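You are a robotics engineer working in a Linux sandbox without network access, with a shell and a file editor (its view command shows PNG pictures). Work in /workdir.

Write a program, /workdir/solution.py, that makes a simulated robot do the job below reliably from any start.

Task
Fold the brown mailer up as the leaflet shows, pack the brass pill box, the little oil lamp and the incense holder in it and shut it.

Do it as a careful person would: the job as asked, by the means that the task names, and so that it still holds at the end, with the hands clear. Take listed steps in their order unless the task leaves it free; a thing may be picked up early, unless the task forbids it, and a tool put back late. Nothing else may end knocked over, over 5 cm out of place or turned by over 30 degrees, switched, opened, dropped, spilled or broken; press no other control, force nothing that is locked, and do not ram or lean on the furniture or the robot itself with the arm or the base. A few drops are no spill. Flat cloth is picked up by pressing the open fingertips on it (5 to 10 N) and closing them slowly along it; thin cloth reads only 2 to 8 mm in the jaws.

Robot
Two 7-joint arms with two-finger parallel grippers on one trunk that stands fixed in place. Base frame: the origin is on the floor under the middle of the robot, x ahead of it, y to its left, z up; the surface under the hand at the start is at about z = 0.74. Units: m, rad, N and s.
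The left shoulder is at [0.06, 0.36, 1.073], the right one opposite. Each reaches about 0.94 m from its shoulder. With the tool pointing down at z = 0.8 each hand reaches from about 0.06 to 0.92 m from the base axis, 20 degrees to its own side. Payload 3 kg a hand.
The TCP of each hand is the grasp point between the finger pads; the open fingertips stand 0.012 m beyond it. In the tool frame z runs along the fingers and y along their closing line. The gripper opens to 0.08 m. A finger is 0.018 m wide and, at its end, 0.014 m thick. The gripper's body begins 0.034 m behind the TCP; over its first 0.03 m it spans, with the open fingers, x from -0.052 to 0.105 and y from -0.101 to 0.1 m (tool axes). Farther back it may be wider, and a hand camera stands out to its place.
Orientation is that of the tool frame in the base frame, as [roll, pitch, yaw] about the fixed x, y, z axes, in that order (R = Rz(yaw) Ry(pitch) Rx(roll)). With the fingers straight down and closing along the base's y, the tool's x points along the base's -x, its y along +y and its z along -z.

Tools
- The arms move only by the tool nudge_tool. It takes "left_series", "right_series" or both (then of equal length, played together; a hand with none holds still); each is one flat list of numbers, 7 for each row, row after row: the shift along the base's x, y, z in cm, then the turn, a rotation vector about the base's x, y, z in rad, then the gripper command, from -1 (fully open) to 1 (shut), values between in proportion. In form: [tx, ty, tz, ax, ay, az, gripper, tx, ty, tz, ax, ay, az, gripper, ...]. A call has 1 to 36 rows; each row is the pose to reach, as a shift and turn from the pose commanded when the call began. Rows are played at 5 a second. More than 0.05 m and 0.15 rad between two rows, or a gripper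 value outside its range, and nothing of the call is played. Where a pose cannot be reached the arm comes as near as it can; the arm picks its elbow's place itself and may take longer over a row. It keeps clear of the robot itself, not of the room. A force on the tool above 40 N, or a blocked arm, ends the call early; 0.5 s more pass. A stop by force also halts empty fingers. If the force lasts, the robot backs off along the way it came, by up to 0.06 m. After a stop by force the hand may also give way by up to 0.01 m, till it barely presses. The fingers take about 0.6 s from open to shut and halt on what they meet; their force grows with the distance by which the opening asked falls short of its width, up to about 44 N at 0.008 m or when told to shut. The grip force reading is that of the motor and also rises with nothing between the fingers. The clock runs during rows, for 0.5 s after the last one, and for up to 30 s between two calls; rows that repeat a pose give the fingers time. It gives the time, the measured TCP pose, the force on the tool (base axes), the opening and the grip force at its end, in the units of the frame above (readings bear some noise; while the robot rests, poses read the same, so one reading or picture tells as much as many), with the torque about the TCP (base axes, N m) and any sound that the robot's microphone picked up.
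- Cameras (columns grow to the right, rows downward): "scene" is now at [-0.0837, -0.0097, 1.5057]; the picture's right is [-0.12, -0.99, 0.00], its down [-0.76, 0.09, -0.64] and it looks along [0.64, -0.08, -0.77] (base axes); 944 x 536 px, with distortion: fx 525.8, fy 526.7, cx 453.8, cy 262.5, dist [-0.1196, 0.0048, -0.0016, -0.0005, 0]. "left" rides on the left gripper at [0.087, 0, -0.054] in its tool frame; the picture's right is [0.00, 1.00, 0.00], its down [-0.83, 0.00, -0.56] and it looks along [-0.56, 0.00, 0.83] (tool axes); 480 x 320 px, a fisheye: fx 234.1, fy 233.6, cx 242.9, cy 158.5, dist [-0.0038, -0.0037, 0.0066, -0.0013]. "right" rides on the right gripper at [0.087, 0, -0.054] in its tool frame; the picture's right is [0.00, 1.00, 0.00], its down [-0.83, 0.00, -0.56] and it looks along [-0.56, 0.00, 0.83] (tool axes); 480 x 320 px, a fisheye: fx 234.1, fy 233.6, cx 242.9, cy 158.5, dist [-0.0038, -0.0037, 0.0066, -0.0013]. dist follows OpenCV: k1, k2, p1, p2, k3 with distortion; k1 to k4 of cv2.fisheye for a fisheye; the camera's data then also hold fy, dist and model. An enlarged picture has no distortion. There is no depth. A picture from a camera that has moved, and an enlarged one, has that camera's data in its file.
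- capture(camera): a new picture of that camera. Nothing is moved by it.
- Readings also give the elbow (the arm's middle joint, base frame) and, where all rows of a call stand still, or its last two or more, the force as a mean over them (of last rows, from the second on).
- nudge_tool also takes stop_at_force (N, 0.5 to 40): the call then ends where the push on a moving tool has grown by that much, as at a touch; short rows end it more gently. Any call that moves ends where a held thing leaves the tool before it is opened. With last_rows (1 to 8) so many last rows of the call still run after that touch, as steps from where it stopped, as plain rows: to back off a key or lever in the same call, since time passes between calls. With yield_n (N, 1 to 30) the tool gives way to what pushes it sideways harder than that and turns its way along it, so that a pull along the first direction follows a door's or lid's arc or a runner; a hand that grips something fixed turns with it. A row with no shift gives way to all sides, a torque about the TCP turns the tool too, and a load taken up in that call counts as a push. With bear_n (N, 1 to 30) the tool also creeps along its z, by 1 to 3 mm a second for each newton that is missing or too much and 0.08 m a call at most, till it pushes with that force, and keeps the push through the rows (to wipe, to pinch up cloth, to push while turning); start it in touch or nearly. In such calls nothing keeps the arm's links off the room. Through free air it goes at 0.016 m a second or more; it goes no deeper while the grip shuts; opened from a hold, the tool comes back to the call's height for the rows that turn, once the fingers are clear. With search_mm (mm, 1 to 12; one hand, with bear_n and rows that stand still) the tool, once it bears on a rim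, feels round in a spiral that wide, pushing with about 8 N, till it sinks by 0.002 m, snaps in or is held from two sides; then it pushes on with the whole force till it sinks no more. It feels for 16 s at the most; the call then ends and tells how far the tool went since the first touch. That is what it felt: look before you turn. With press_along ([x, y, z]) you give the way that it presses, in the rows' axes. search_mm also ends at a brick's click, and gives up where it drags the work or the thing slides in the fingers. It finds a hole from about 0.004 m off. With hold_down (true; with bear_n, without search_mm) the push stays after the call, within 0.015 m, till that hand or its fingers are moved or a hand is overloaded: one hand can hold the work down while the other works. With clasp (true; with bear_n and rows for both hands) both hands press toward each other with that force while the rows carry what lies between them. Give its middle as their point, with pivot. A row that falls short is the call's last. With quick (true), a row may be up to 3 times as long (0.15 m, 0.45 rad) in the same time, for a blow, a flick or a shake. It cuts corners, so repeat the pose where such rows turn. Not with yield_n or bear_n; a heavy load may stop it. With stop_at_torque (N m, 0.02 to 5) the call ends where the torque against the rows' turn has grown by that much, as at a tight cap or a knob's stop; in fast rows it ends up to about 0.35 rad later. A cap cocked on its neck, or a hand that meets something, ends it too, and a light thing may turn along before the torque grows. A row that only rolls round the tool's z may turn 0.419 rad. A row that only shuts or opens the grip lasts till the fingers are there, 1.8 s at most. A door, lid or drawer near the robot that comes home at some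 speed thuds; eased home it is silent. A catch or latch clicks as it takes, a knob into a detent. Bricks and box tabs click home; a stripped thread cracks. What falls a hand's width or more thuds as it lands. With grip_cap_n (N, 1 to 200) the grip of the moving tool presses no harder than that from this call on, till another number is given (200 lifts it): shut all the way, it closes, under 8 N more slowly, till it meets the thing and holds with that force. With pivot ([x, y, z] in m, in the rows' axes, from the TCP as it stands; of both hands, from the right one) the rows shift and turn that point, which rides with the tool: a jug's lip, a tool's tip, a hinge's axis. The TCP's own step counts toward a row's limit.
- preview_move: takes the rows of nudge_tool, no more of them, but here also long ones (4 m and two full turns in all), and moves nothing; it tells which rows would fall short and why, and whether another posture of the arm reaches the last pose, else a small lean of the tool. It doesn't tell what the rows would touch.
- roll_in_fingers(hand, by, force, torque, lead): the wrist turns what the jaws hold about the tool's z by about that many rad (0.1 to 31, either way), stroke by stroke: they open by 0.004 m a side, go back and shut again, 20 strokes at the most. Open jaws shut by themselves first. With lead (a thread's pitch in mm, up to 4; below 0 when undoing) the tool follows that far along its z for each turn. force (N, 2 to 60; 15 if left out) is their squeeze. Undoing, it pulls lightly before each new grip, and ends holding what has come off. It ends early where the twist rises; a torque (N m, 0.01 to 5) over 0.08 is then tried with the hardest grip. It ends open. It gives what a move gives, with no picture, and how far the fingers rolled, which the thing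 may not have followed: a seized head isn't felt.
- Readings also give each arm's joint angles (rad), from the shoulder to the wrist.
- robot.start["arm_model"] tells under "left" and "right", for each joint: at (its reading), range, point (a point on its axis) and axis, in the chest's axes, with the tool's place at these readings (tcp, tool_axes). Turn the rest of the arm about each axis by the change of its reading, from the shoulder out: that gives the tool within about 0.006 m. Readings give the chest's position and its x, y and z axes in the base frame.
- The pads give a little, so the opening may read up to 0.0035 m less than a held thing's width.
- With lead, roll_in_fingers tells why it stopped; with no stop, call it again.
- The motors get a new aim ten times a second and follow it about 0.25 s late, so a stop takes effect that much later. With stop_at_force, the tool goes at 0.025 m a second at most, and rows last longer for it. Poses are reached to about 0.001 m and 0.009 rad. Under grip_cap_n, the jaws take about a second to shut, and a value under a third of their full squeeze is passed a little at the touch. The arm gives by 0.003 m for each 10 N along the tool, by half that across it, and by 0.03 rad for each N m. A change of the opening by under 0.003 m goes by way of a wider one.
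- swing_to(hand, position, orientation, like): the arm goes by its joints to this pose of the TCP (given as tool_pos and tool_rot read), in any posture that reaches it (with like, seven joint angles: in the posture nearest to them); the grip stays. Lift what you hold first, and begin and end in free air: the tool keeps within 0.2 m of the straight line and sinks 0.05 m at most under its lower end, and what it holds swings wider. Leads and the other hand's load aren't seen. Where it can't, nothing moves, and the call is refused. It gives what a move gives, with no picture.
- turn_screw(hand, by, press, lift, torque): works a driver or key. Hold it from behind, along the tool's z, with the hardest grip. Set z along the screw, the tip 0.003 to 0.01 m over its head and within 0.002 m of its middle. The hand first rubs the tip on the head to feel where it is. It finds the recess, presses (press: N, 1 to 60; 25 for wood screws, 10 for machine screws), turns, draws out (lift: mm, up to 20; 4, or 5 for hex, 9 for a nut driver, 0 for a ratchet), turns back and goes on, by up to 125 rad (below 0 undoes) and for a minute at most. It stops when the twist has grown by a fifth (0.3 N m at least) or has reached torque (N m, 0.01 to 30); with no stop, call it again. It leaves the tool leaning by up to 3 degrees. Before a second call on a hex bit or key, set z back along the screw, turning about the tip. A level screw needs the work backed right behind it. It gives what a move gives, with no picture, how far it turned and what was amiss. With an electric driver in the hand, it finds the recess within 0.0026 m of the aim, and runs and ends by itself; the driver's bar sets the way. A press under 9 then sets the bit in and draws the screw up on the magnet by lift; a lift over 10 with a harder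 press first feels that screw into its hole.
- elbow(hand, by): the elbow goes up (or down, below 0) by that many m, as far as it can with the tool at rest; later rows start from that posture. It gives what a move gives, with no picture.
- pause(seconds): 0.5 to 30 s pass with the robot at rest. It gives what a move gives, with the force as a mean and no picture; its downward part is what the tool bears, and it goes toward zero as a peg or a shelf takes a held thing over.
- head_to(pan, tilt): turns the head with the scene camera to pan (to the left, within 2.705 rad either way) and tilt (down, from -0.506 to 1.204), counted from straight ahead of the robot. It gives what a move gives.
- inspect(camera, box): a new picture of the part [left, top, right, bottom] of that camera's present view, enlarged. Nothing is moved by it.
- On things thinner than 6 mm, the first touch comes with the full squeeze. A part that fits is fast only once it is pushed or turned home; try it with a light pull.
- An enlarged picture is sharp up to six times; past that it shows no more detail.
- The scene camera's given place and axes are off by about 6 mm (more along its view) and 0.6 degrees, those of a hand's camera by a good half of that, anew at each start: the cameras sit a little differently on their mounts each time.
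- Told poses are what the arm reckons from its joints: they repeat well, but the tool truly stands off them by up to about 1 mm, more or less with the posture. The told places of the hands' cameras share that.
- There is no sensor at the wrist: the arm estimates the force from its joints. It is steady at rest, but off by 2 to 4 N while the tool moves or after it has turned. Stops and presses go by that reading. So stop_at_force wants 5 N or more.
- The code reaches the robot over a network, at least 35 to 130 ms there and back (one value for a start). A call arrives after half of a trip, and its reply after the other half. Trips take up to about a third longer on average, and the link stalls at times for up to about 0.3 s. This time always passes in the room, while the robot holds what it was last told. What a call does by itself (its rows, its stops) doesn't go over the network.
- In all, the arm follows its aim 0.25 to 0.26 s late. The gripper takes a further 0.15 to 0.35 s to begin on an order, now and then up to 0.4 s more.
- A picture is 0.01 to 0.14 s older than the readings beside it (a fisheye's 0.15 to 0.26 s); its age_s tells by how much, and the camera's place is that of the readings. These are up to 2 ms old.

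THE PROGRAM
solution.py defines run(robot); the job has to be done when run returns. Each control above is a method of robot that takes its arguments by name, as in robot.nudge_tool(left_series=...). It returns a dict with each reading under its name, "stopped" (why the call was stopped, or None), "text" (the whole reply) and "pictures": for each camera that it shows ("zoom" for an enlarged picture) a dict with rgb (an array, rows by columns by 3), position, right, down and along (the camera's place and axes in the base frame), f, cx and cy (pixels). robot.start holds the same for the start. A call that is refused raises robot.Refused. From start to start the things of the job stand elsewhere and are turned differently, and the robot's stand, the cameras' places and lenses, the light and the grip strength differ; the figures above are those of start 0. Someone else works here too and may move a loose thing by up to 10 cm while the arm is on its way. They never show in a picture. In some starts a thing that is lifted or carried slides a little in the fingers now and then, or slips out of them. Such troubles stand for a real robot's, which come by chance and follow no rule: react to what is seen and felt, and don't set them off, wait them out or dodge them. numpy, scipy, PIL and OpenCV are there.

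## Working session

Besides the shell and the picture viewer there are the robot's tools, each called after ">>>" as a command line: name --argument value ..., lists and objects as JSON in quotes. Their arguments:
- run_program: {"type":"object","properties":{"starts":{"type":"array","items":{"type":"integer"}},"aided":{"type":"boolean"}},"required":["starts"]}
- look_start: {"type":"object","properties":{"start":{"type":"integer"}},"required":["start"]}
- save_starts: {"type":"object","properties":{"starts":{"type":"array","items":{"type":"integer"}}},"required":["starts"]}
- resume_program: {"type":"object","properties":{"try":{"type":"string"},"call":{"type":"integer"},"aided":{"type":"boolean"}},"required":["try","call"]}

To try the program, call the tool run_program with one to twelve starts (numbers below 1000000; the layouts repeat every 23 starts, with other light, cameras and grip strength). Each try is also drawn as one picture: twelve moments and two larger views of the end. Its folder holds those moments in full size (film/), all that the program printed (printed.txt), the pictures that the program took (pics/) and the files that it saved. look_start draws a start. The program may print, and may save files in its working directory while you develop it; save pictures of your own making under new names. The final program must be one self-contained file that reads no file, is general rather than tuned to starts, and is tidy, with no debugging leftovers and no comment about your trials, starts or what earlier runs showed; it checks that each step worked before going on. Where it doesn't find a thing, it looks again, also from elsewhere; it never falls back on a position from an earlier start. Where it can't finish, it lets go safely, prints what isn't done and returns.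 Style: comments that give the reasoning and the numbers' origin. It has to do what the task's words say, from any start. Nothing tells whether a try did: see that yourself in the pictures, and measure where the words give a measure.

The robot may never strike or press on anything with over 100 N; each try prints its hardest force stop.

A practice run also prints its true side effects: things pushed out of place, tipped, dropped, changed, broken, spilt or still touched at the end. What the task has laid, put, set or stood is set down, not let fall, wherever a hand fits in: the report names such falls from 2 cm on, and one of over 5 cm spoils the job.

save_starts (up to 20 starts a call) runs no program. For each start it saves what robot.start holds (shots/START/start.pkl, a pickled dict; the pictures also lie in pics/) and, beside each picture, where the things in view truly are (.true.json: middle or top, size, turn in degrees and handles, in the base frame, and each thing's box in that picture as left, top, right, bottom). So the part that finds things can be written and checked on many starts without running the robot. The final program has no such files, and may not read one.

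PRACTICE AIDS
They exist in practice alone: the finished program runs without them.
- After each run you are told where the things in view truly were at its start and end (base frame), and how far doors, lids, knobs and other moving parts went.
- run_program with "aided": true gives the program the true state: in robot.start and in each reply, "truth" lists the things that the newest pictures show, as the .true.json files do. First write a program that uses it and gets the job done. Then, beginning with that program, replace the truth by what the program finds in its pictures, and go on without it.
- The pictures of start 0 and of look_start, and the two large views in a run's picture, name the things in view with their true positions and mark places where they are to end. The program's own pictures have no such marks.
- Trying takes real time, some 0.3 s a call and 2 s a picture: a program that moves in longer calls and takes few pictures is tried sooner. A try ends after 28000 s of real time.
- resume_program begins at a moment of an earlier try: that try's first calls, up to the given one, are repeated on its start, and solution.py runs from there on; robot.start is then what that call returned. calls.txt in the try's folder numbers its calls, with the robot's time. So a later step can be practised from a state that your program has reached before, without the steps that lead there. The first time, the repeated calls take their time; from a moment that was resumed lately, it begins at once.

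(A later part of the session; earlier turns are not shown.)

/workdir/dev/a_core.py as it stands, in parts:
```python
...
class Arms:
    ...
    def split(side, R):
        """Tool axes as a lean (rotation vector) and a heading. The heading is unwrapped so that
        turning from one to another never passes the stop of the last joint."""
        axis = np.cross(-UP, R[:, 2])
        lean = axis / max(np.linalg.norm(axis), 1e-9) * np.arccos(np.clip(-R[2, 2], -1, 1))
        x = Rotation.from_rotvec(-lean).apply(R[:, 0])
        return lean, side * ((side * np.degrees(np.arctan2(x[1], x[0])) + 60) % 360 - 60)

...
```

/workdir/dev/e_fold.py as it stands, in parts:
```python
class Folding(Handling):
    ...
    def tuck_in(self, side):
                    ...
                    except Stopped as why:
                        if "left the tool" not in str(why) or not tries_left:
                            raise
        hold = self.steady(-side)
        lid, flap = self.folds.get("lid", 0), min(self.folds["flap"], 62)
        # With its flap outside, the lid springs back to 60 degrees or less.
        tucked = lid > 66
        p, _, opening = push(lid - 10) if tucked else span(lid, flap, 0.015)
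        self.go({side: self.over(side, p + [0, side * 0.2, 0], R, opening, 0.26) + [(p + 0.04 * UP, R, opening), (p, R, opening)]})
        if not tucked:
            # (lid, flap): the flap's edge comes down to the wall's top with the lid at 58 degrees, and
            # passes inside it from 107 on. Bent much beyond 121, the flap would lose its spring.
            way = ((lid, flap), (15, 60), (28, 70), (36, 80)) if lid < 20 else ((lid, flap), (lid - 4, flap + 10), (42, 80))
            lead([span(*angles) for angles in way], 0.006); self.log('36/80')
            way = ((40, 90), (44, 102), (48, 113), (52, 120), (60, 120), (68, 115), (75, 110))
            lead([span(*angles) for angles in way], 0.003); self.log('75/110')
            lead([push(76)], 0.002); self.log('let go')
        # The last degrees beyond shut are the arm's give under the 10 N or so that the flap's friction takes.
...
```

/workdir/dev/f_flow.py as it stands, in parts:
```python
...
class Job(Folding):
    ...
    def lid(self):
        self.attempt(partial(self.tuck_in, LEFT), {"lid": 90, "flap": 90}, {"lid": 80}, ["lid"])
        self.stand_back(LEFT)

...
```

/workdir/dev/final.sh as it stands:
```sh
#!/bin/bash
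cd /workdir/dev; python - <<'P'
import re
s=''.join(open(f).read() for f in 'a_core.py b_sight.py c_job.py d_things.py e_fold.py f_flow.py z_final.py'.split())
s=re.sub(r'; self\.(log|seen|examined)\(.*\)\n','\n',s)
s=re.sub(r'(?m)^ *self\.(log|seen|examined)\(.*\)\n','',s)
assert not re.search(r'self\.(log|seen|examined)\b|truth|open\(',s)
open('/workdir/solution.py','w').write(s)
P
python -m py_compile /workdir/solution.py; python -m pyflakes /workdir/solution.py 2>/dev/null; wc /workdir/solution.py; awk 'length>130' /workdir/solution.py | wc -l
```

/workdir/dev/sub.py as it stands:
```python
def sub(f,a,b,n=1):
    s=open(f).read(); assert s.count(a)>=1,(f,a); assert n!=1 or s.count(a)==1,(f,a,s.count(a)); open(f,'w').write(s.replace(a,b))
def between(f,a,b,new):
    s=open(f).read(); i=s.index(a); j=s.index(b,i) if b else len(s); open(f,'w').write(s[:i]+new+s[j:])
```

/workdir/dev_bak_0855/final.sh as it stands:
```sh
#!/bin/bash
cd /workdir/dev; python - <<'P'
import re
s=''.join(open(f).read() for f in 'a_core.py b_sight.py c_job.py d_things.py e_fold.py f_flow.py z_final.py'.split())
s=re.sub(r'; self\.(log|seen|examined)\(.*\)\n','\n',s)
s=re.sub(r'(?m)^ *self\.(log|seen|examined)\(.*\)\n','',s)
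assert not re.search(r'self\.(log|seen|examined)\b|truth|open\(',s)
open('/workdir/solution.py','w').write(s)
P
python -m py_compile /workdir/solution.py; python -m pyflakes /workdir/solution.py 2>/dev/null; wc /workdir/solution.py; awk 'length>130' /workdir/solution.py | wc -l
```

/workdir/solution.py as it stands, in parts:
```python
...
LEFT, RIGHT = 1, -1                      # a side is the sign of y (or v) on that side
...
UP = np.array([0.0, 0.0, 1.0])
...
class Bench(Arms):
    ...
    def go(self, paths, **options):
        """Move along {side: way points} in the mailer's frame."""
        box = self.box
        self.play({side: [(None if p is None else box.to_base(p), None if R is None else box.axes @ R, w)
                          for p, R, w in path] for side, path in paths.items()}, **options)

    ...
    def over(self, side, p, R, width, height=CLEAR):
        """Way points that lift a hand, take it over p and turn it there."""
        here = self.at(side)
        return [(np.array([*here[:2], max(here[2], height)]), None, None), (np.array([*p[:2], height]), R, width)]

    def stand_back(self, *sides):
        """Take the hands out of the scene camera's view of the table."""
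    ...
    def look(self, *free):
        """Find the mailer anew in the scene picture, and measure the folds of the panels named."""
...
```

```bash
cd /workdir && grep -v '^[0-9lbu]' runs/065_start71/log.txt | sed 's/ q[-0-9./]*//g'
```

```text
go | l F2,-2,0 w80 r F0,-2,2 w60 | box 6,4 y1  bw=90 fw=90 rbe=90 riw=91 rlw=94 row=90 rwt=88 tf=53 #295
go | l F2,-1,-2 w80 r F-1,-2,10 w60 | box 6,4 y1  #297
go | l F-1,-2,2 w45 r F0,-1,9 w60 | box 6,4 y1  #299
go | l F1,-2,3 w45 r F1,-1,8 w60 | box 6,4 y1  tf=64 #301
go | l F2,-2,2 w45 r F0,-1,8 w60 | box 6,4 y1  lid=14 tf=67 #303
go | l F2,-2,1 w45 r F1,-1,8 w60 | box 6,4 y1  lid=26 tf=72 #305
go | l F1,-4,4 w45 r F0,-1,8 w60 | box 6,4 y1  liw=91 lid=35 tf=76 #307
go | l F-2,-3,5 w46 r F0,-1,8 w60 | box 6,4 y1  lid=40 tf=83 #309
go | l F-4,-5,4 w46 r F0,0,8 w60 | box 6,4 y1  lid=44 tf=92 #311
go | l F-3,-2,7 w45 r F1,0,8 w60 | box 6,4 y1  lid=49 tf=103 #313
go | l F-1,-2,4 w45 r F0,1,8 w60 | box 6,4 y1  lid=52 tf=110 #315
!! #316 nudge_tool stopped in row 4 (left hand): the held thing left the tool; the commanded pose is now the measured one []
go | l F0,-2,4 w45 r F0,1,1 w60 | box 6,4 y1  lid=59 tf=107 #317
!! #318 nudge_tool stopped in row 2 (left hand): the held thing left the tool; the commanded pose is now the measured one []
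go | l F-1,-3,3 w45 r F0,0,2 w60 | box 7,4 y1  #319
go | l F-6,-3,7 w45 r F2,0,9 w60 | box 7,4 y1  lid=61 #321
!! #322 nudge_tool stopped in row 1 (left hand): the held thing left the tool; the commanded pose is now the measured one []
go | l F-1,-1,2 w45 r F0,-1,1 w60 | box 7,4 y1  #323
!! #324 nudge_tool stopped in row 4 (left hand): the held thing left the tool; the commanded pose is now the measured one []
go | l F0,-2,1 w44 r F0,0,0 w60 | box 7,4 y1  lid=64 tf=105 #325
go | l F-1,-3,4 w44 r F-1,1,6 w60 | box 7,4 y1  lid=68 #327
go | l F4,-3,2 w44 r F-1,0,6 w60 | box 7,4 y1  lid=76 tf=101 #329
go | l F3,-3,2 w80 r F-1,0,5 w60 | box 7,4 y1  #331
go | l F0,-1,5 w80 r F0,0,5 w60 | box 7,4 y1  low=90 lid=91 #334
go | l F0,-3,-1 w80 r F0,0,5 w60 | box 7,4 y1  #336
go | l F1,-3,-1 w80 r F1,0,0 w60 | box 7,4 y1  #338
go | l F1,-3,-1 w80 r F0,0,0 w60 | box 7,4 y1  #340
```

```bash
cd /workdir; bash dev/final.sh; cat > dev/ends.py <<'P'
import sys, glob
from PIL import Image, ImageDraw
runs=sorted(glob.glob('/workdir/runs/%s_start*'%sys.argv[1])); n=len(runs); W=Image.new('RGB',(4*400,((n+1)//2)*300))
for i,r in enumerate(runs):
    P=sorted(glob.glob(r+'/pics/*scene.png'))
    for k,p in enumerate((P[-3],sorted(glob.glob(r+'/film/*.png'))[-1])):
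        im=Image.open(p).convert('RGB').resize((944,536)).crop((340,190,580,370)).resize((400,300),Image.LANCZOS)
        ImageDraw.Draw(im).text((4,4),r.split('/')[-1],fill='yellow'); W.paste(im,((i%2)*800+k*400,(i//2)*300))
W.save('/tmp/ends.png')
P
python dev/ends.py 061
```

```text
 1233  8829 68715 /workdir/solution.py
1
```

View /tmp/ends.png

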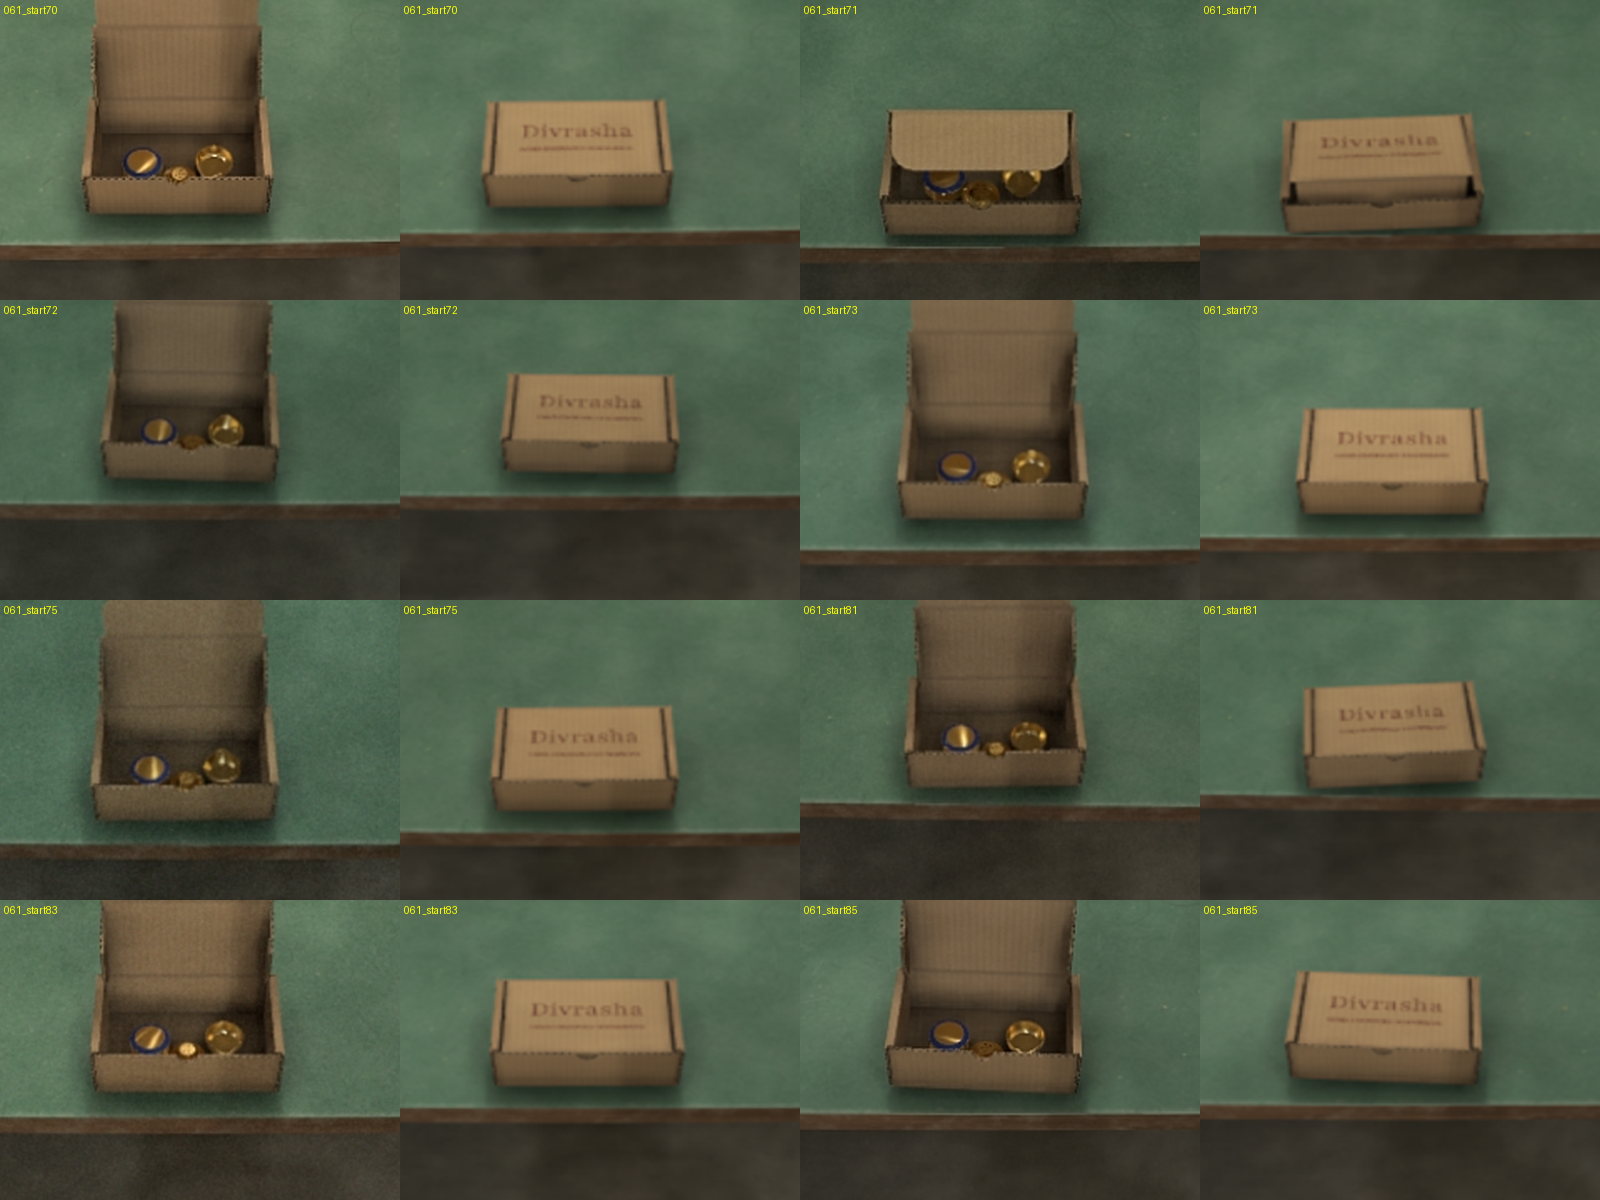

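```bash
cd /workdir/dev && python - <<'P'
from sub import sub
sub('f_flow.py','''["lid"])
        self.stand_back(LEFT)''','''["lid"])
        self.look()                      # with both hands clear, it must still stand there as a shut box''')
sub('e_fold.py','''        self.go({side: self.over(side, p + [0, side * 0.2, 0], R, opening, 0.26) + [(p + 0.04 * UP, R, opening), (p, R, opening)]})''',
'''        self.go({side: self.over(side, p + [0, side * 0.2, 0], R, opening, 0.26)
                 + [(p + 0.04 * UP, R, opening), (p, R, opening)]})''')
P
cd .. && bash dev/final.sh && cp solution.py dev/final_066.py && grep -n "def tuck_in" -A52 solution.py | cut -d- -f2- | tail -42
```

```text
 1234  8843 68808 /workdir/solution.py
0
            normal = turn("v", -lid)[:, 0]
            too_deep = (self.on_lid(lid, 0, CARD / 2) - near - width * across) @ normal
            near += max(too_deep, 0) * (crease - near) / ((crease - near) @ normal)
            return near + width / 2 * across + shift, R, width

        def push(lid):
            """The far finger stays on its spot of the lid: sliding would drag the box."""
            return self.on_lid(lid, 0.064, CARD / 2) - OPEN / 2 * across + shift, R, OPEN

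        def lead(path, step):
            """The robot takes the soft card for a held thing, and stops when it seems to leave."""
            for point in path:
                for tries_left in (2, 1, 0):
                    try:
                        self.go({side: [point], -side: [hold]}, step=step)
                        break
                    except Stopped as why:
                        if "left the tool" not in str(why) or not tries_left:
                            raise
        hold = self.steady(-side)
        lid, flap = self.folds.get("lid", 0), min(self.folds["flap"], 62)
        # With its flap outside, the lid springs back to 60 degrees or less.
        tucked = lid > 66
        p, _, opening = push(lid - 10) if tucked else span(lid, flap, 0.015)
        self.go({side: self.over(side, p + [0, side * 0.2, 0], R, opening, 0.26)
                 + [(p + 0.04 * UP, R, opening), (p, R, opening)]})
        if not tucked:
            # (lid, flap): the flap's edge comes down to the wall's top with the lid at 58 degrees, and
            # passes inside it from 107 on. Bent much beyond 121, the flap would lose its spring.
            way = ((lid, flap), (15, 60), (28, 70), (36, 80)) if lid < 20 else ((lid, flap), (lid - 4, flap + 10), (42, 80))
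            lead([span(*angles) for angles in way], 0.006)
            way = ((40, 90), (44, 102), (48, 113), (52, 120), (60, 120), (68, 115), (75, 110))
            lead([span(*angles) for angles in way], 0.003)
            lead([push(76)], 0.002)
        # The last degrees beyond shut are the arm's give under the 10 N or so that the flap's friction takes.
        angles = (*range(int(lid - 5) if tucked else 80, 93, 4), 94)
        self.go({side: [push(angle) for angle in angles] + SETTING}, step=0.003)
        self.go({side: [(self.at(side) + 0.06 * UP, None, None)]}, step=0.01)
        self.let_go(-side)
        self.go({-side: [(self.at(-side) + [0, -side * 0.15, 0.06], None, None)]})
```

>>> run_program --starts '[94,76,77,78,82,84,87,88,89,91]'

```text
start 94: the program ran to its end; ended at 829 s after 308 calls; force stops 0; side effects: none; picture: runs/066_start94/film.png
truly, at the start (base frame, m): brown mailer middle [0.559, 0.051, 0.741], turned -92.0 degrees; brass pill box middle [0.521, 0.329, 0.751], turned 59.0 degrees; brown mailer inside top [0.563, 0.051, 0.743], turned -92.0 degrees; little oil lamp middle [0.717, -0.14, 0.75], turned -138.0 degrees; incense holder middle [0.607, -0.264, 0.751], turned -165.0 degrees; brown mailer right inner wall middle [0.553, -0.148, 0.741], turned to 0.0 degrees (shut 90.0, open 0.0); brown mailer left inner wall middle [0.564, 0.25, 0.741], turned to 0.0 degrees (shut 90.0, open 0.0); brown mailer right wall top middle [0.554, -0.114, 0.741], turned to 0.0 degrees (shut 90.0, open 0.0); brown mailer right back ear middle [0.642, -0.071, 0.741], turned to 0.0 degrees (shut 90.0, open 0.0); brown mailer left wall top middle [0.563, 0.216, 0.741], turned to 0.0 degrees (shut 90.0, open 0.0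); brown mailer right outer wall middle [0.555, -0.079, 0.741], turned to -0.0 degrees (shut 90.0, open 0.0); brown mailer right lid wing middle [0.73, -0.064, 0.741], turned to 0.0 degrees (shut 90.0, open 0.0); brown mailer left outer wall middle [0.562, 0.181, 0.741], turned to -0.0 degrees (shut 90.0, open 0.0); brown mailer left back ear middle [0.649, 0.169, 0.741], turned to 0.0 degrees (shut 90.0, open 0.0); brown mailer left front ear middle [0.475, 0.174, 0.741], turned to -0.0 degrees (shut 90.0, open 0.0); brown mailer left lid wing middle [0.737, 0.157, 0.741], turned to 0.0 degrees (shut 90.0, open 0.0)
truly, at the end (base frame, m): incense holder middle [0.475, -0.149, 0.751], turned -173.0 degrees; lantern column middle [0.612, -0.73, 0.8], turned -90.0 degrees; lantern column middle [0.612, -0.78, 0.8], turned -90.0 degrees; lantern column middle [0.612, -0.83, 0.8], turned -90.0 degrees; pierced brass panel middle [0.748, -0.753, 0.799], turned -30.0 degrees; lantern column middle [0.612, -0.88, 0.8], turned -90.0 degrees; column board middle [0.612, -0.855, 0.754], turned -90.0 degrees
truly, parts that move: brown mailer right inner wall turns from 90 (shut) to 0 (open) degrees: 0 at the start, 0 to 111.4 on the way, 91.4 at the end; brown mailer left inner wall turns from 90 (shut) to 0 (open) degrees: 0 at the start, 0 to 118.8 on the way, 94.4 at the end; brown mailer right wall top turns from 90 (shut) to 0 (open) degrees: 0 at the start, 0 to 99.4 on the way, 88 at the end; brown mailer right back ear turns from 90 (shut) to 0 (open) degrees: 0 at the start, -1.4 to 127.7 on the way, 89.5 at the end; brown mailer left wall top turns from 90 (shut) to 0 (open) degrees: 0 at the start, -0.6 to 99.2 on the way, 85 at the end; brown mailer right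 outer wall turns from 90 (shut) to 0 (open) degrees: -0 at the start, -0 to 90.4 on the way, 89.6 at the end; brown mailer right lid wing turns from 90 (shut) to 0 (open) degrees: 0 at the start, 0 to 151.7 on the way, 89.5 at the end; brown mailer left outer wall turns from 90 (shut) to 0 (open) degrees: -0 at the start, -0 to 90.4 on the way, 89.6 at the end
trying again: stopped in row 3 (right hand): the held thing left the tool; the commanded pose is now the measured one
The mailer is folded, packed and shut.

start 76: the program ran to its end; ended at 785 s after 287 calls; force stops 0; side effects: none; picture: runs/066_start76/film.png
truly, at the start (base frame, m): brown mailer middle [0.472, -0.102, 0.741], turned -98.0 degrees; brass pill box middle [0.478, 0.19, 0.751], turned 78.0 degrees; brown mailer inside top [0.476, -0.103, 0.743], turned -98.0 degrees; little oil lamp middle [0.499, -0.505, 0.75], turned -98.0 degrees; incense holder middle [0.653, -0.318, 0.751], turned 59.0 degrees; brown mailer left inner wall middle [0.5, 0.095, 0.741], turned to 0.0 degrees (shut 90.0, open 0.0); brown mailer left wall top middle [0.495, 0.061, 0.741], turned to 0.0 degrees (shut 90.0, open 0.0); brown mailer right inner wall middle [0.444, -0.3, 0.741], turned to 0.0 degrees (shut 90.0, open 0.0); brown mailer left back ear middle [0.575, 0.004, 0.741], turned to 0.0 degrees (shut 90.0, open 0.0); brown mailer left outer wall middle [0.49, 0.026, 0.741], turned to -0.0 degrees (shut 90.0, open 0.0); brown mailer right wall top middle [0.449, -0.266, 0.741], turned to 0.0 degrees (shut 90.0, open 0.0); brown mailer left lid wing middle [0.66, -0.018, 0.741], turned to 0.0 degrees (shut 90.0, open 0.0); brown mailer right outer wall middle [0.454, -0.231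, 0.741], turned to -0.0 degrees (shut 90.0, open 0.0); brown mailer right back ear middle [0.541, -0.233, 0.741], turned to 0.0 degrees (shut 90.0, open 0.0); brown mailer left front ear middle [0.403, 0.029, 0.741], turned to -0.0 degrees (shut 90.0, open 0.0); brown mailer right front ear middle [0.369, -0.209, 0.741], turned to -0.0 degrees (shut 90.0, open 0.0)
truly, at the end (base frame, m): brown mailer left wall top middle [0.449, 0.102, 0.805], turned to 88.8 degrees (shut 90.0, open 0.0); brown mailer left outer wall middle [0.449, 0.106, 0.773], turned to 89.6 degrees (shut 90.0, open 0.0)
truly, parts that move: brown mailer left inner wall turns from 90 (shut) to 0 (open) degrees: 0 at the start, 0 to 110.8 on the way, 90.5 at the end; brown mailer left wall top turns from 90 (shut) to 0 (open) degrees: 0 at the start, -0.6 to 99.2 on the way, 88.8 at the end; brown mailer right inner wall turns from 90 (shut) to 0 (open) degrees: 0 at the start, 0 to 110.8 on the way, 90.7 at the end; brown mailer left back ear turns from 90 (shut) to 0 (open) degrees: 0 at the start, -1.4 to 127.3 on the way, 89.5 at the end; brown mailer left outer wall turns from 90 (shut) to 0 (open) degrees: -0 at the start, -0 to 90.4 on the way, 89.6 at the end; brown mailer right wall top turns from 90 (shut) to 0 (open) degrees: 0 at the start, 0 to 99.3 on the way, 88.6 at the end; brown mailer left lid wing turns from 90 (shut) to 0 (open) degrees: 0 at the start, 0 to 159.9 on the way, 94.5 at the end; brown mailer right outer wall turns from 90 (shut) to 0 (open) degrees: -0 at the start, -0 to 90.4 on the way, 89.6 at the end
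The mailer is folded, packed and shut.

start 77: the program ran to its end; ended at 894 s after 338 calls; force stops 0; side effects: none; picture: runs/066_start77/film.png
truly, at the start (base frame, m): brown mailer middle [0.518, -0.027, 0.741], turned -94.0 degrees; brass pill box middle [0.621, 0.305, 0.751], turned 2.0 degrees; brown mailer inside top [0.522, -0.027, 0.743], turned -94.0 degrees; little oil lamp middle [0.819, -0.299, 0.75], turned 127.0 degrees; incense holder middle [0.709, -0.226, 0.751], turned 120.0 degrees; brown mailer left inner wall middle [0.531, 0.172, 0.741], turned to 0.0 degrees (shut 90.0, open 0.0); brown mailer left wall top middle [0.529, 0.138, 0.741], turned to 0.0 degrees (shut 90.0, open 0.0); brown mailer left outer wall middle [0.527, 0.103, 0.741], turned to -0.0 degrees (shut 90.0, open 0.0); brown mailer right inner wall middle [0.505, -0.225, 0.741], turned to 0.0 degrees (shut 90.0, open 0.0); brown mailer right back ear middle [0.597, -0.152, 0.741], turned to 0.0 degrees (shut 90.0, open 0.0); brown mailer right wall top middle [0.507, -0.191, 0.741], turned to 0.0 degrees (shut 90.0, open 0.0); brown mailer left back ear middle [0.612, 0.087, 0.741], turned to 0.0 degrees (shut 90.0, open 0.0); brown mailer right outer wall middle [0.51, -0.156, 0.741], turned to -0.0 degrees (shut 90.0, open 0.0); brown mailer left front ear middle [0.44, 0.099, 0.741], turned to -0.0 degrees (shut 90.0, open 0.0); brown mailer right lid wing middle [0.685, -0.148, 0.741], turned to 0.0 degrees (shut 90.0, open 0.0); brown mailer left lid wing middle [0.7, 0.072, 0.741], turned to 0.0 degrees (shut 90.0, open 0.0)
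truly, at the end (base frame, m): lantern column middle [0.612, -0.83, 0.8], turned -90.0 degrees; lantern column middle [0.612, -0.88, 0.8], turned -90.0 degrees; brown mailer left wall top middle [0.487, 0.112, 0.805], turned to 89.0 degrees (shut 90.0, open 0.0); brown mailer left outer wall middle [0.487, 0.115, 0.773], turned to 89.6 degrees (shut 90.0, open 0.0)
truly, parts that move: brown mailer left inner wall turns from 90 (shut) to 0 (open) degrees: 0 at the start, 0 to 108.6 on the way, 90.3 at the end; brown mailer left wall top turns from 90 (shut) to 0 (open) degrees: 0 at the start, -0.6 to 99.1 on the way, 89 at the end; brown mailer left outer wall turns from 90 (shut) to 0 (open) degrees: -0 at the start, -0 to 90.4 on the way, 89.6 at the end; brown mailer right inner wall turns from 90 (shut) to 0 (open) degrees: 0 at the start, 0 to 112.1 on the way, 90 at the end; brown mailer right back ear turns from 90 (shut) to 0 (open) degrees: 0 at the start, -1.5 to 130 on the way, 89.5 at the end; brown mailer right wall top turns from 90 (shut) to 0 (open) degrees: 0 at the start, 0 to 97.8 on the way, 89.3 at the end; brown mailer left back ear turns from 90 (shut) to 0 (open) degrees: 0 at the start, -1.5 to 127.8 on the way, 89.5 at the end; brown mailer right outer wall turns from 90 (shut) to 0 (open) degrees: -0 at the start, -0 to 90.4 on the way, 89.6 at the end
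trying again: the fingers missed the oil lamp
trying again: stopped in row 15 (left hand): the held thing left the tool; the commanded pose is now the measured one
The mailer is folded, packed and shut.

start 78: the program ran to its end; ended at 843 s after 309 calls; force stops 0; side effects: none; picture: runs/066_start78/film.png
truly, at the start (base frame, m): brown mailer middle [0.574, 0.016, 0.741], turned -95.0 degrees; brass pill box middle [0.748, 0.362, 0.751], turned 105.0 degrees; brown mailer inside top [0.578, 0.016, 0.743], turned -95.0 degrees; little oil lamp middle [0.58, -0.299, 0.75], turned 128.0 degrees; incense holder middle [0.791, -0.204, 0.751], turned 92.0 degrees; brown mailer left inner wall middle [0.592, 0.215, 0.741], turned to 0.0 degrees (shut 90.0, open 0.0); brown mailer left wall top middle [0.589, 0.181, 0.741], turned to 0.0 degrees (shut 90.0, open 0.0); brown mailer left front ear middle [0.498, 0.143, 0.741], turned to -0.0 degrees (shut 90.0, open 0.0); brown mailer left outer wall middle [0.586, 0.146, 0.741], turned to -0.0 degrees (shut 90.0, open 0.0); brown mailer right inner wall middle [0.557, -0.182, 0.741], turned to 0.0 degrees (shut 90.0, open 0.0); brown mailer right wall top middle [0.56, -0.148, 0.741], turned to 0.0 degrees (shut 90.0, open 0.0); brown mailer left back ear middle [0.671, 0.128, 0.741], turned to 0.0 degrees (shut 90.0, open 0.0); brown mailer right outer wall middle [0.563, -0.113, 0.741], turned to -0.0 degrees (shut 90.0, open 0.0); brown mailer front wall middle [0.487, 0.024, 0.741], turned to 0.0 degrees (shut 90.0, open 0.0); brown mailer right back ear middle [0.65, -0.111, 0.741], turned to 0.0 degrees (shut 90.0, open 0.0); brown mailer right front ear middle [0.477, -0.096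, 0.741], turned to -0.0 degrees (shut 90.0, open 0.0)
truly, at the end (base frame, m): lantern column middle [0.662, -0.83, 0.8], turned -90.0 degrees
truly, parts that move: brown mailer left inner wall turns from 90 (shut) to 0 (open) degrees: 0 at the start, 0 to 115.4 on the way, 96.6 at the end; brown mailer left wall top turns from 90 (shut) to 0 (open) degrees: 0 at the start, -0.4 to 99.1 on the way, 82.7 at the end; brown mailer left front ear turns from 90 (shut) to 0 (open) degrees: -0 at the start, -25.5 to 137.4 on the way, 89.5 at the end; brown mailer left outer wall turns from 90 (shut) to 0 (open) degrees: -0 at the start, -0 to 90.4 on the way, 89.6 at the end; brown mailer right inner wall turns from 90 (shut) to 0 (open) degrees: 0 at the start, 0 to 111.6 on the way, 93.1 at the end; brown mailer right wall top turns from 90 (shut) to 0 (open) degrees: 0 at the start, -0.1 to 99.3 on the way, 86.2 at the end; brown mailer left back ear turns from 90 (shut) to 0 (open) degrees: 0 at the start, -1.8 to 127.8 on the way, 89.5 at the end; brown mailer right outer wall turns from 90 (shut) to 0 (open) degrees: -0 at the start, -0.1 to 90.4 on the way, 89.6 at the end
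trying again: stopped in row 2 (right hand): the held thing left the tool; the commanded pose is now the measured one
trying again: stopped in row 8 (right hand): the held thing left the tool; the commanded pose is now the measured one
The mailer is folded, packed and shut.

start 82: the program ran to its end; ended at 819 s after 298 calls; force stops 0; side effects: none; picture: runs/066_start82/film.png
truly, at the start (base frame, m): brown mailer middle [0.525, -0.145, 0.741], turned -93.0 degrees; brass pill box middle [0.611, 0.196, 0.751], turned 147.0 degrees; brown mailer inside top [0.529, -0.146, 0.743], turned -93.0 degrees; little oil lamp middle [0.523, -0.503, 0.75], turned 25.0 degrees; incense holder middle [0.761, -0.39, 0.751], turned -137.0 degrees; brown mailer right inner wall middle [0.516, -0.344, 0.741], turned to 0.0 degrees (shut 90.0, open 0.0); brown mailer right wall top middle [0.518, -0.31, 0.741], turned to 0.0 degrees (shut 90.0, open 0.0); brown mailer left inner wall middle [0.534, 0.053, 0.741], turned to 0.0 degrees (shut 90.0, open 0.0); brown mailer right front ear middle [0.433, -0.261, 0.741], turned to -0.0 degrees (shut 90.0, open 0.0); brown mailer left wall top middle [0.532, 0.019, 0.741], turned to 0.0 degrees (shut 90.0, open 0.0); brown mailer left outer wall middle [0.531, -0.016, 0.741], turned to -0.0 degrees (shut 90.0, open 0.0); brown mailer left front ear middle [0.444, -0.022, 0.741], turned to -0.0 degrees (shut 90.0, open 0.0); brown mailer right outer wall middle [0.519, -0.275, 0.741], turned to -0.0 degrees (shut 90.0, open 0.0); brown mailer left back ear middle [0.617, -0.029, 0.741], turned to 0.0 degrees (shut 90.0, open 0.0); brown mailer right back ear middle [0.606, -0.269, 0.741], turned to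 0.0 degrees (shut 90.0, open 0.0); brown mailer front wall middle [0.437, -0.142, 0.741], turned to 0.0 degrees (shut 90.0, open 0.0)
truly, at the end (base frame, m): brown mailer left wall top middle [0.492, 0.099, 0.805], turned to 88.0 degrees (shut 90.0, open 0.0)
truly, parts that move: brown mailer right inner wall turns from 90 (shut) to 0 (open) degrees: 0 at the start, 0 to 109.9 on the way, 90.2 at the end; brown mailer right wall top turns from 90 (shut) to 0 (open) degrees: 0 at the start, 0 to 99 on the way, 89.2 at the end; brown mailer left inner wall turns from 90 (shut) to 0 (open) degrees: 0 at the start, 0 to 108.1 on the way, 91.4 at the end; brown mailer right front ear turns from 90 (shut) to 0 (open) degrees: -0 at the start, -26.3 to 138.1 on the way, 89.5 at the end; brown mailer left wall top turns from 90 (shut) to 0 (open) degrees: 0 at the start, -0.6 to 99.2 on the way, 88 at the end; brown mailer left outer wall turns from 90 (shut) to 0 (open) degrees: -0 at the start, -0 to 90.4 on the way, 89.6 at the end; brown mailer left front ear turns from 90 (shut) to 0 (open) degrees: -0 at the start, -26.3 to 141.2 on the way, 89.5 at the end; brown mailer right outer wall turns from 90 (shut) to 0 (open) degrees: -0 at the start, -0 to 90.4 on the way, 89.6 at the end
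trying again: stopped in row 18 (right hand): the held thing left the tool; the commanded pose is now the measured one
trying again: stopped in row 9 (right hand): the held thing left the tool; the commanded pose is now the measured one
The mailer is folded, packed and shut.

start 84: the program ran to its end; ended at 17 s after 11 calls; force stops 0; side effects: none; picture: runs/066_start84/film.png
truly, at the start (base frame, m): brown mailer middle [0.488, 0.048, 0.741], turned -82.0 degrees; brass pill box middle [0.493, 0.496, 0.751], turned 161.0 degrees; brown mailer inside top [0.492, 0.048, 0.743], turned -82.0 degrees; little oil lamp middle [0.666, -0.26, 0.75], turned -53.0 degrees; incense holder middle [0.575, -0.29, 0.751], turned -3.0 degrees; brown mailer left wall top middle [0.465, 0.211, 0.741], turned to 0.0 degrees (shut 90.0, open 0.0); brown mailer left inner wall middle [0.461, 0.245, 0.741], turned to 0.0 degrees (shut 90.0, open 0.0); brown mailer left outer wall middle [0.47, 0.177, 0.741], turned to -0.0 degrees (shut 90.0, open 0.0); brown mailer left back ear middle [0.557, 0.179, 0.741], turned to 0.0 degrees (shut 90.0, open 0.0); brown mailer left front ear middle [0.386, 0.155, 0.741], turned to -0.0 degrees (shut 90.0, open 0.0); brown mailer right inner wall middle [0.516, -0.149, 0.741], turned to 0.0 degrees (shut 90.0, open 0.0); brown mailer right wall top middle [0.511, -0.115, 0.741], turned to 0.0 degrees (shut 90.0, open 0.0); brown mailer left lid wing middle [0.646, 0.181, 0.741], turned to 0.0 degrees (shut 90.0, open 0.0); brown mailer back wall middle [0.576, 0.06, 0.741], turned to -0.0 degrees (shut 90.0, open 0.0); brown mailer right outer wall middle [0.506, -0.081, 0.741], turned to -0.0 degrees (shut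 90.0, open 0.0); brown mailer right back ear middle [0.591, -0.059, 0.741], turned to 0.0 degrees (shut 90.0, open 0.0)
truly, at the end (base frame, m): brown mailer middle [0.488, 0.048, 0.741], turned -82.0 degrees; brass pill box middle [0.493, 0.496, 0.751], turned 161.0 degrees; brown mailer inside top [0.492, 0.048, 0.743], turned -82.0 degrees; little oil lamp middle [0.666, -0.26, 0.75], turned -53.0 degrees; incense holder middle [0.575, -0.29, 0.751], turned -3.0 degrees; lantern column middle [0.612, -0.73, 0.8], turned -90.0 degrees; brown mailer left inner wall middle [0.461, 0.245, 0.741], turned to 0.0 degrees (shut 90.0, open 0.0); lantern column middle [0.612, -0.78, 0.8], turned -90.0 degrees; brown mailer left wall top middle [0.465, 0.211, 0.741], turned to 0.0 degrees (shut 90.0, open 0.0); lantern column middle [0.612, -0.83, 0.8], turned -90.0 degrees; brown mailer left outer wall middle [0.47, 0.177, 0.741], turned to -0.0 degrees (shut 90.0, open 0.0); brown mailer left front ear middle [0.386, 0.155, 0.741], turned to -0.0 degrees (shut 90.0, open 0.0); brown mailer left back ear middle [0.557, 0.179, 0.741], turned to 0.0 degrees (shut 90.0, open 0.0); brown mailer right inner wall middle [0.516, -0.149, 0.741], turned to 0.0 degrees (shut 90.0, open 0.0); lantern column middle [0.612, -0.88, 0.8], turned -90.0 degrees; column board middle [0.612, -0.855, 0.754], turned -90.0 degrees
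truly, parts that move: brown mailer left wall top turns from 90 (shut) to 0 (open) degrees: 0 at the start, 0 to 0 on the way, 0 at the end; brown mailer left inner wall turns from 90 (shut) to 0 (open) degrees: 0 at the start, 0 to 0 on the way, 0 at the end; brown mailer left outer wall turns from 90 (shut) to 0 (open) degrees: -0 at the start, -0 to -0 on the way, -0 at the end; brown mailer left back ear turns from 90 (shut) to 0 (open) degrees: 0 at the start, 0 to 0 on the way, 0 at the end; brown mailer left front ear turns from 90 (shut) to 0 (open) degrees: -0 at the start, -0 to -0 on the way, -0 at the end; brown mailer right inner wall turns from 90 (shut) to 0 (open) degrees: 0 at the start, 0 to 0 on the way, 0 at the end; brown mailer right wall top turns from 90 (shut) to 0 (open) degrees: 0 at the start, 0 to 0 on the way, 0 at the end; brown mailer left lid wing turns from 90 (shut) to 0 (open) degrees: 0 at the start, 0 to 0 on the way, 0 at the end
Gave up: the mailer is not to be seen in the shape that it should have - not done: lining up the blank, the front wall, the back wall, the ears, the right wall, the left wall, packing, the wings, the flap, shutting the lid

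start 87: the program ran to its end; ended at 816 s after 300 calls; force stops 2, the hardest at 40 N; side effects: none; picture: runs/066_start87/film.png
truly, at the start (base frame, m): brown mailer middle [0.55, -0.016, 0.741], turned -105.0 degrees; brass pill box middle [0.651, 0.501, 0.751], turned 171.0 degrees; brown mailer inside top [0.554, -0.018, 0.743], turned -105.0 degrees; little oil lamp middle [0.795, -0.253, 0.75], turned -24.0 degrees; incense holder middle [0.504, -0.34, 0.751], turned 165.0 degrees; brown mailer left inner wall middle [0.601, 0.176, 0.741], turned to 0.0 degrees (shut 90.0, open 0.0); brown mailer left wall top middle [0.592, 0.143, 0.741], turned to 0.0 degrees (shut 90.0, open 0.0); brown mailer left outer wall middle [0.583, 0.109, 0.741], turned to -0.0 degrees (shut 90.0, open 0.0); brown mailer left front ear middle [0.497, 0.122, 0.741], turned to -0.0 degrees (shut 90.0, open 0.0); brown mailer left back ear middle [0.664, 0.077, 0.741], turned to 0.0 degrees (shut 90.0, open 0.0); brown mailer front wall middle [0.465, 0.006, 0.741], turned to 0.0 degrees (shut 90.0, open 0.0); brown mailer left lid wing middle [0.747, 0.045, 0.741], turned to 0.0 degrees (shut 90.0, open 0.0); brown mailer back wall middle [0.635, -0.039, 0.741], turned to -0.0 degrees (shut 90.0, open 0.0); brown mailer right inner wall middle [0.499, -0.209, 0.741], turned to 0.0 degrees (shut 90.0, open 0.0); brown mailer right wall top middle [0.507, -0.176, 0.741], turned to 0.0 degrees (shut 90.0, open 0.0); brown mailer right back ear middle [0.603, -0.155, 0.741], turned to 0.0 degrees (shut 90.0, open 0.0)
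truly, at the end (base frame, m): lantern column middle [0.612, -0.73, 0.8], turned -90.0 degrees; lantern column middle [0.612, -0.78, 0.8], turned -90.0 degrees; lantern column middle [0.612, -0.83, 0.8], turned -90.0 degrees; pierced brass panel middle [0.748, -0.753, 0.799], turned -30.0 degrees; lantern column middle [0.612, -0.88, 0.8], turned -90.0 degrees; column board middle [0.612, -0.855, 0.754], turned -90.0 degrees; brown mailer left wall top middle [0.5, 0.102, 0.805], turned to 89.2 degrees (shut 90.0, open 0.0)
truly, parts that move: brown mailer left inner wall turns from 90 (shut) to 0 (open) degrees: 0 at the start, 0 to 114.4 on the way, 90.2 at the end; brown mailer left wall top turns from 90 (shut) to 0 (open) degrees: 0 at the start, -0.5 to 99.1 on the way, 89.2 at the end; brown mailer left outer wall turns from 90 (shut) to 0 (open) degrees: -0 at the start, -0 to 90.4 on the way, 89.6 at the end; brown mailer left front ear turns from 90 (shut) to 0 (open) degrees: -0 at the start, -27.9 to 137.5 on the way, 89.5 at the end; brown mailer left back ear turns from 90 (shut) to 0 (open) degrees: 0 at the start, -1.9 to 128.1 on the way, 89.5 at the end; brown mailer front wall turns from 90 (shut) to 0 (open) degrees: 0 at the start, 0 to 147 on the way, 89.1 at the end; brown mailer left lid wing turns from 90 (shut) to 0 (open) degrees: 0 at the start, 0 to 159.4 on the way, 94.4 at the end; brown mailer back wall turns from 90 (shut) to 0 (open) degrees: -0 at the start, -0 to 94.2 on the way, 91.2 at the end
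trying again: stopped in row 2 (right hand): the force on the tool passed its limit at 40 N (the readings are from after the stop); the commanded pose is now the measured one
trying again: stopped in row 7 (left hand): the force on the tool passed its limit at 40 N (the readings are from after the stop); the commanded pose is now the measured one
trying again: the fingers missed the incense holder
The mailer is folded, packed and shut.

start 88: the program ran to its end; ended at 781 s after 279 calls; force stops 0; side effects: none; picture: runs/066_start88/film.png
truly, at the start (base frame, m): brown mailer middle [0.536, -0.188, 0.741], turned -66.0 degrees; brass pill box middle [0.619, 0.092, 0.751], turned -67.0 degrees; brown mailer inside top [0.539, -0.186, 0.743], turned -66.0 degrees; little oil lamp middle [0.728, -0.354, 0.75], turned -27.0 degrees; incense holder middle [0.639, -0.489, 0.751], turned 135.0 degrees; brown mailer left lid wing middle [0.65, -0.016, 0.741], turned to 0.0 degrees (shut 90.0, open 0.0); brown mailer tuck flap middle [0.771, -0.083, 0.741], turned to -0.0 degrees (shut 90.0, open 0.0); brown mailer right front ear middle [0.505, -0.333, 0.741], turned to -0.0 degrees (shut 90.0, open 0.0); brown mailer left back ear middle [0.566, -0.043, 0.741], turned to 0.0 degrees (shut 90.0, open 0.0); brown mailer lid middle [0.695, -0.117, 0.741], turned to -0.0 degrees (shut 90.0, open 0.0); brown mailer front wall middle [0.455, -0.223, 0.741], turned to 0.0 degrees (shut 90.0, open 0.0); brown mailer back wall middle [0.616, -0.152, 0.741], turned to -0.0 degrees (shut 90.0, open 0.0); brown mailer right outer wall middle [0.589, -0.307, 0.741], turned to -0.0 degrees (shut 90.0, open 0.0); brown mailer right wall top middle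 [0.603, -0.338, 0.741], turned to 0.0 degrees (shut 90.0, open 0.0); leaflet middle [0.96, -0.093, 0.873], turned -91.0 degrees; brown mailer right inner wall middle [0.617, -0.37, 0.741], turned to 0.0 degrees (shut 90.0, open 0.0)
truly, at the end (base frame, m): brown mailer right wall top middle [0.489, -0.102, 0.805], turned to 88.0 degrees (shut 90.0, open 0.0)
truly, parts that move: brown mailer left lid wing turns from 90 (shut) to 0 (open) degrees: 0 at the start, 0 to 155.4 on the way, 91.7 at the end; brown mailer tuck flap turns from 90 (shut) to 0 (open) degrees: -0 at the start, -0.2 to 117.8 on the way, 88.4 at the end; brown mailer right front ear turns from 90 (shut) to 0 (open) degrees: -0 at the start, -25.5 to 137 on the way, 89.5 at the end; brown mailer left back ear turns from 90 (shut) to 0 (open) degrees: 0 at the start, -1.8 to 128.3 on the way, 89.5 at the end; brown mailer lid turns from 90 (shut) to 0 (open) degrees: -0 at the start, -1.1 to 91.2 on the way, 91.2 at the end; brown mailer front wall turns from 90 (shut) to 0 (open) degrees: 0 at the start, 0 to 145.6 on the way, 89 at the end; brown mailer back wall turns from 90 (shut) to 0 (open) degrees: -0 at the start, -0 to 93.9 on the way, 91.2 at the end; brown mailer right outer wall turns from 90 (shut) to 0 (open) degrees: -0 at the start, -0 to 90.4 on the way, 89.6 at the end
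The mailer is folded, packed and shut.

start 89: the program ran to its end; ended at 748 s after 270 calls; force stops 2, the hardest at 40 N; side effects: none; picture: runs/066_start89/film.png
truly, at the start (base frame, m): brown mailer middle [0.559, 0.007, 0.741], turned -77.0 degrees; brass pill box middle [0.749, 0.36, 0.751], turned 48.0 degrees; brown mailer inside top [0.563, 0.008, 0.743], turned -77.0 degrees; little oil lamp middle [0.762, -0.427, 0.75], turned -169.0 degrees; incense holder middle [0.637, -0.322, 0.751], turned 106.0 degrees; brown mailer left outer wall middle [0.53, 0.134, 0.741], turned to -0.0 degrees (shut 90.0, open 0.0); brown mailer left wall top middle [0.522, 0.168, 0.741], turned to 0.0 degrees (shut 90.0, open 0.0); brown mailer left front ear middle [0.447, 0.105, 0.741], turned to -0.0 degrees (shut 90.0, open 0.0); brown mailer left inner wall middle [0.514, 0.202, 0.741], turned to 0.0 degrees (shut 90.0, open 0.0); brown mailer left back ear middle [0.616, 0.144, 0.741], turned to 0.0 degrees (shut 90.0, open 0.0); brown mailer front wall middle [0.473, -0.012, 0.741], turned to 0.0 degrees (shut 90.0, open 0.0); brown mailer back wall middle [0.645, 0.027, 0.741], turned to -0.0 degrees (shut 90.0, open 0.0); brown mailer left lid wing middle [0.704, 0.154, 0.741], turned to 0.0 degrees (shut 90.0, open 0.0); brown mailer right inner wall middle [0.603, -0.187, 0.741], turned to 0.0 degrees (shut 90.0, open 0.0); brown mailer right wall top middle [0.595, -0.153, 0.741], turned to 0.0 degrees (shut 90.0, open 0.0); brown mailer lid middle [0.729, 0.046, 0.741], turned to -0.0 degrees (shut 90.0, open 0.0)
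truly, at the end (base frame, m): lantern column middle [0.662, -0.83, 0.8], turned -90.0 degrees
truly, parts that move: brown mailer left outer wall turns from 90 (shut) to 0 (open) degrees: -0 at the start, -0 to 90.4 on the way, 89.6 at the end; brown mailer left wall top turns from 90 (shut) to 0 (open) degrees: 0 at the start, -0.5 to 99 on the way, 87.9 at the end; brown mailer left front ear turns from 90 (shut) to 0 (open) degrees: -0 at the start, -26 to 139.4 on the way, 89.5 at the end; brown mailer left inner wall turns from 90 (shut) to 0 (open) degrees: 0 at the start, 0 to 109.2 on the way, 91.5 at the end; brown mailer left back ear turns from 90 (shut) to 0 (open) degrees: 0 at the start, -1.6 to 127.1 on the way, 89.5 at the end; brown mailer front wall turns from 90 (shut) to 0 (open) degrees: 0 at the start, 0 to 145.8 on the way, 89.1 at the end; brown mailer back wall turns from 90 (shut) to 0 (open) degrees: -0 at the start, -0 to 93.6 on the way, 91.2 at the end; brown mailer left lid wing turns from 90 (shut) to 0 (open) degrees: 0 at the start, 0 to 156.9 on the way, 92.7 at the end
trying again: stopped in row 8 (right hand): the force on the tool passed its limit at 40 N (the readings are from after the stop); the commanded pose is now the measured one
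The mailer is folded, packed and shut.

start 91: the program ran to its end; ended at 753 s after 265 calls; force stops 0; side effects: none; picture: runs/066_start91/film.png
truly, at the start (base frame, m): brown mailer middle [0.506, -0.051, 0.741], turned -71.0 degrees; brass pill box middle [0.602, 0.265, 0.751], turned -156.0 degrees; brown mailer inside top [0.51, -0.05, 0.743], turned -71.0 degrees; little oil lamp middle [0.572, -0.336, 0.75], turned -5.0 degrees; incense holder middle [0.611, -0.415, 0.751], turned 171.0 degrees; brown mailer left lid wing middle [0.634, 0.111, 0.741], turned to 0.0 degrees (shut 90.0, open 0.0); brown mailer left back ear middle [0.548, 0.091, 0.741], turned to 0.0 degrees (shut 90.0, open 0.0); brown mailer tuck flap middle [0.749, 0.034, 0.741], turned to -0.0 degrees (shut 90.0, open 0.0); brown mailer right inner wall middle [0.573, -0.239, 0.741], turned to 0.0 degrees (shut 90.0, open 0.0); brown mailer lid middle [0.671, 0.007, 0.741], turned to -0.0 degrees (shut 90.0, open 0.0); brown mailer right front ear middle [0.465, -0.193, 0.741], turned to -0.0 degrees (shut 90.0, open 0.0); brown mailer right wall top middle [0.561, -0.207, 0.741], turned to 0.0 degrees (shut 90.0, open 0.0); brown mailer right outer wall middle [0.55, -0.174, 0.741], turned to -0.0 degrees (shut 90.0, open 0.0); brown mailer back wall middle [0.589, -0.022, 0.741], turned to -0.0 degrees (shut 90.0, open 0.0); leaflet middle [0.942, 0.039, 0.873], turned -81.0 degrees; brown mailer left outer wall middle [0.463, 0.071, 0.741], turned to -0.0 degrees (shut 90.0, open 0.0)
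truly, at the end (base frame, m): lantern column middle [0.612, -0.88, 0.8], turned -90.0 degrees; brown mailer left wall top middle [0.488, 0.108, 0.805], turned to 88.8 degrees (shut 90.0, open 0.0); brown mailer left outer wall middle [0.488, 0.111, 0.773], turned to 89.6 degrees (shut 90.0, open 0.0)
truly, parts that move: brown mailer left lid wing turns from 90 (shut) to 0 (open) degrees: 0 at the start, 0 to 156.4 on the way, 92.2 at the end; brown mailer left back ear turns from 90 (shut) to 0 (open) degrees: 0 at the start, -1.7 to 129.4 on the way, 89.5 at the end; brown mailer tuck flap turns from 90 (shut) to 0 (open) degrees: -0 at the start, -0.8 to 120.5 on the way, 88.4 at the end; brown mailer right inner wall turns from 90 (shut) to 0 (open) degrees: 0 at the start, 0 to 112.4 on the way, 91.5 at the end; brown mailer lid turns from 90 (shut) to 0 (open) degrees: -0 at the start, -0 to 91.2 on the way, 91.2 at the end; brown mailer right front ear turns from 90 (shut) to 0 (open) degrees: -0 at the start, -27.9 to 141.5 on the way, 89.5 at the end; brown mailer right wall top turns from 90 (shut) to 0 (open) degrees: 0 at the start, 0 to 99.4 on the way, 87.9 at the end; brown mailer right outer wall turns from 90 (shut) to 0 (open) degrees: -0 at the start, -0 to 90.4 on the way, 89.6 at the end
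The mailer is folded, packed and shut.
```

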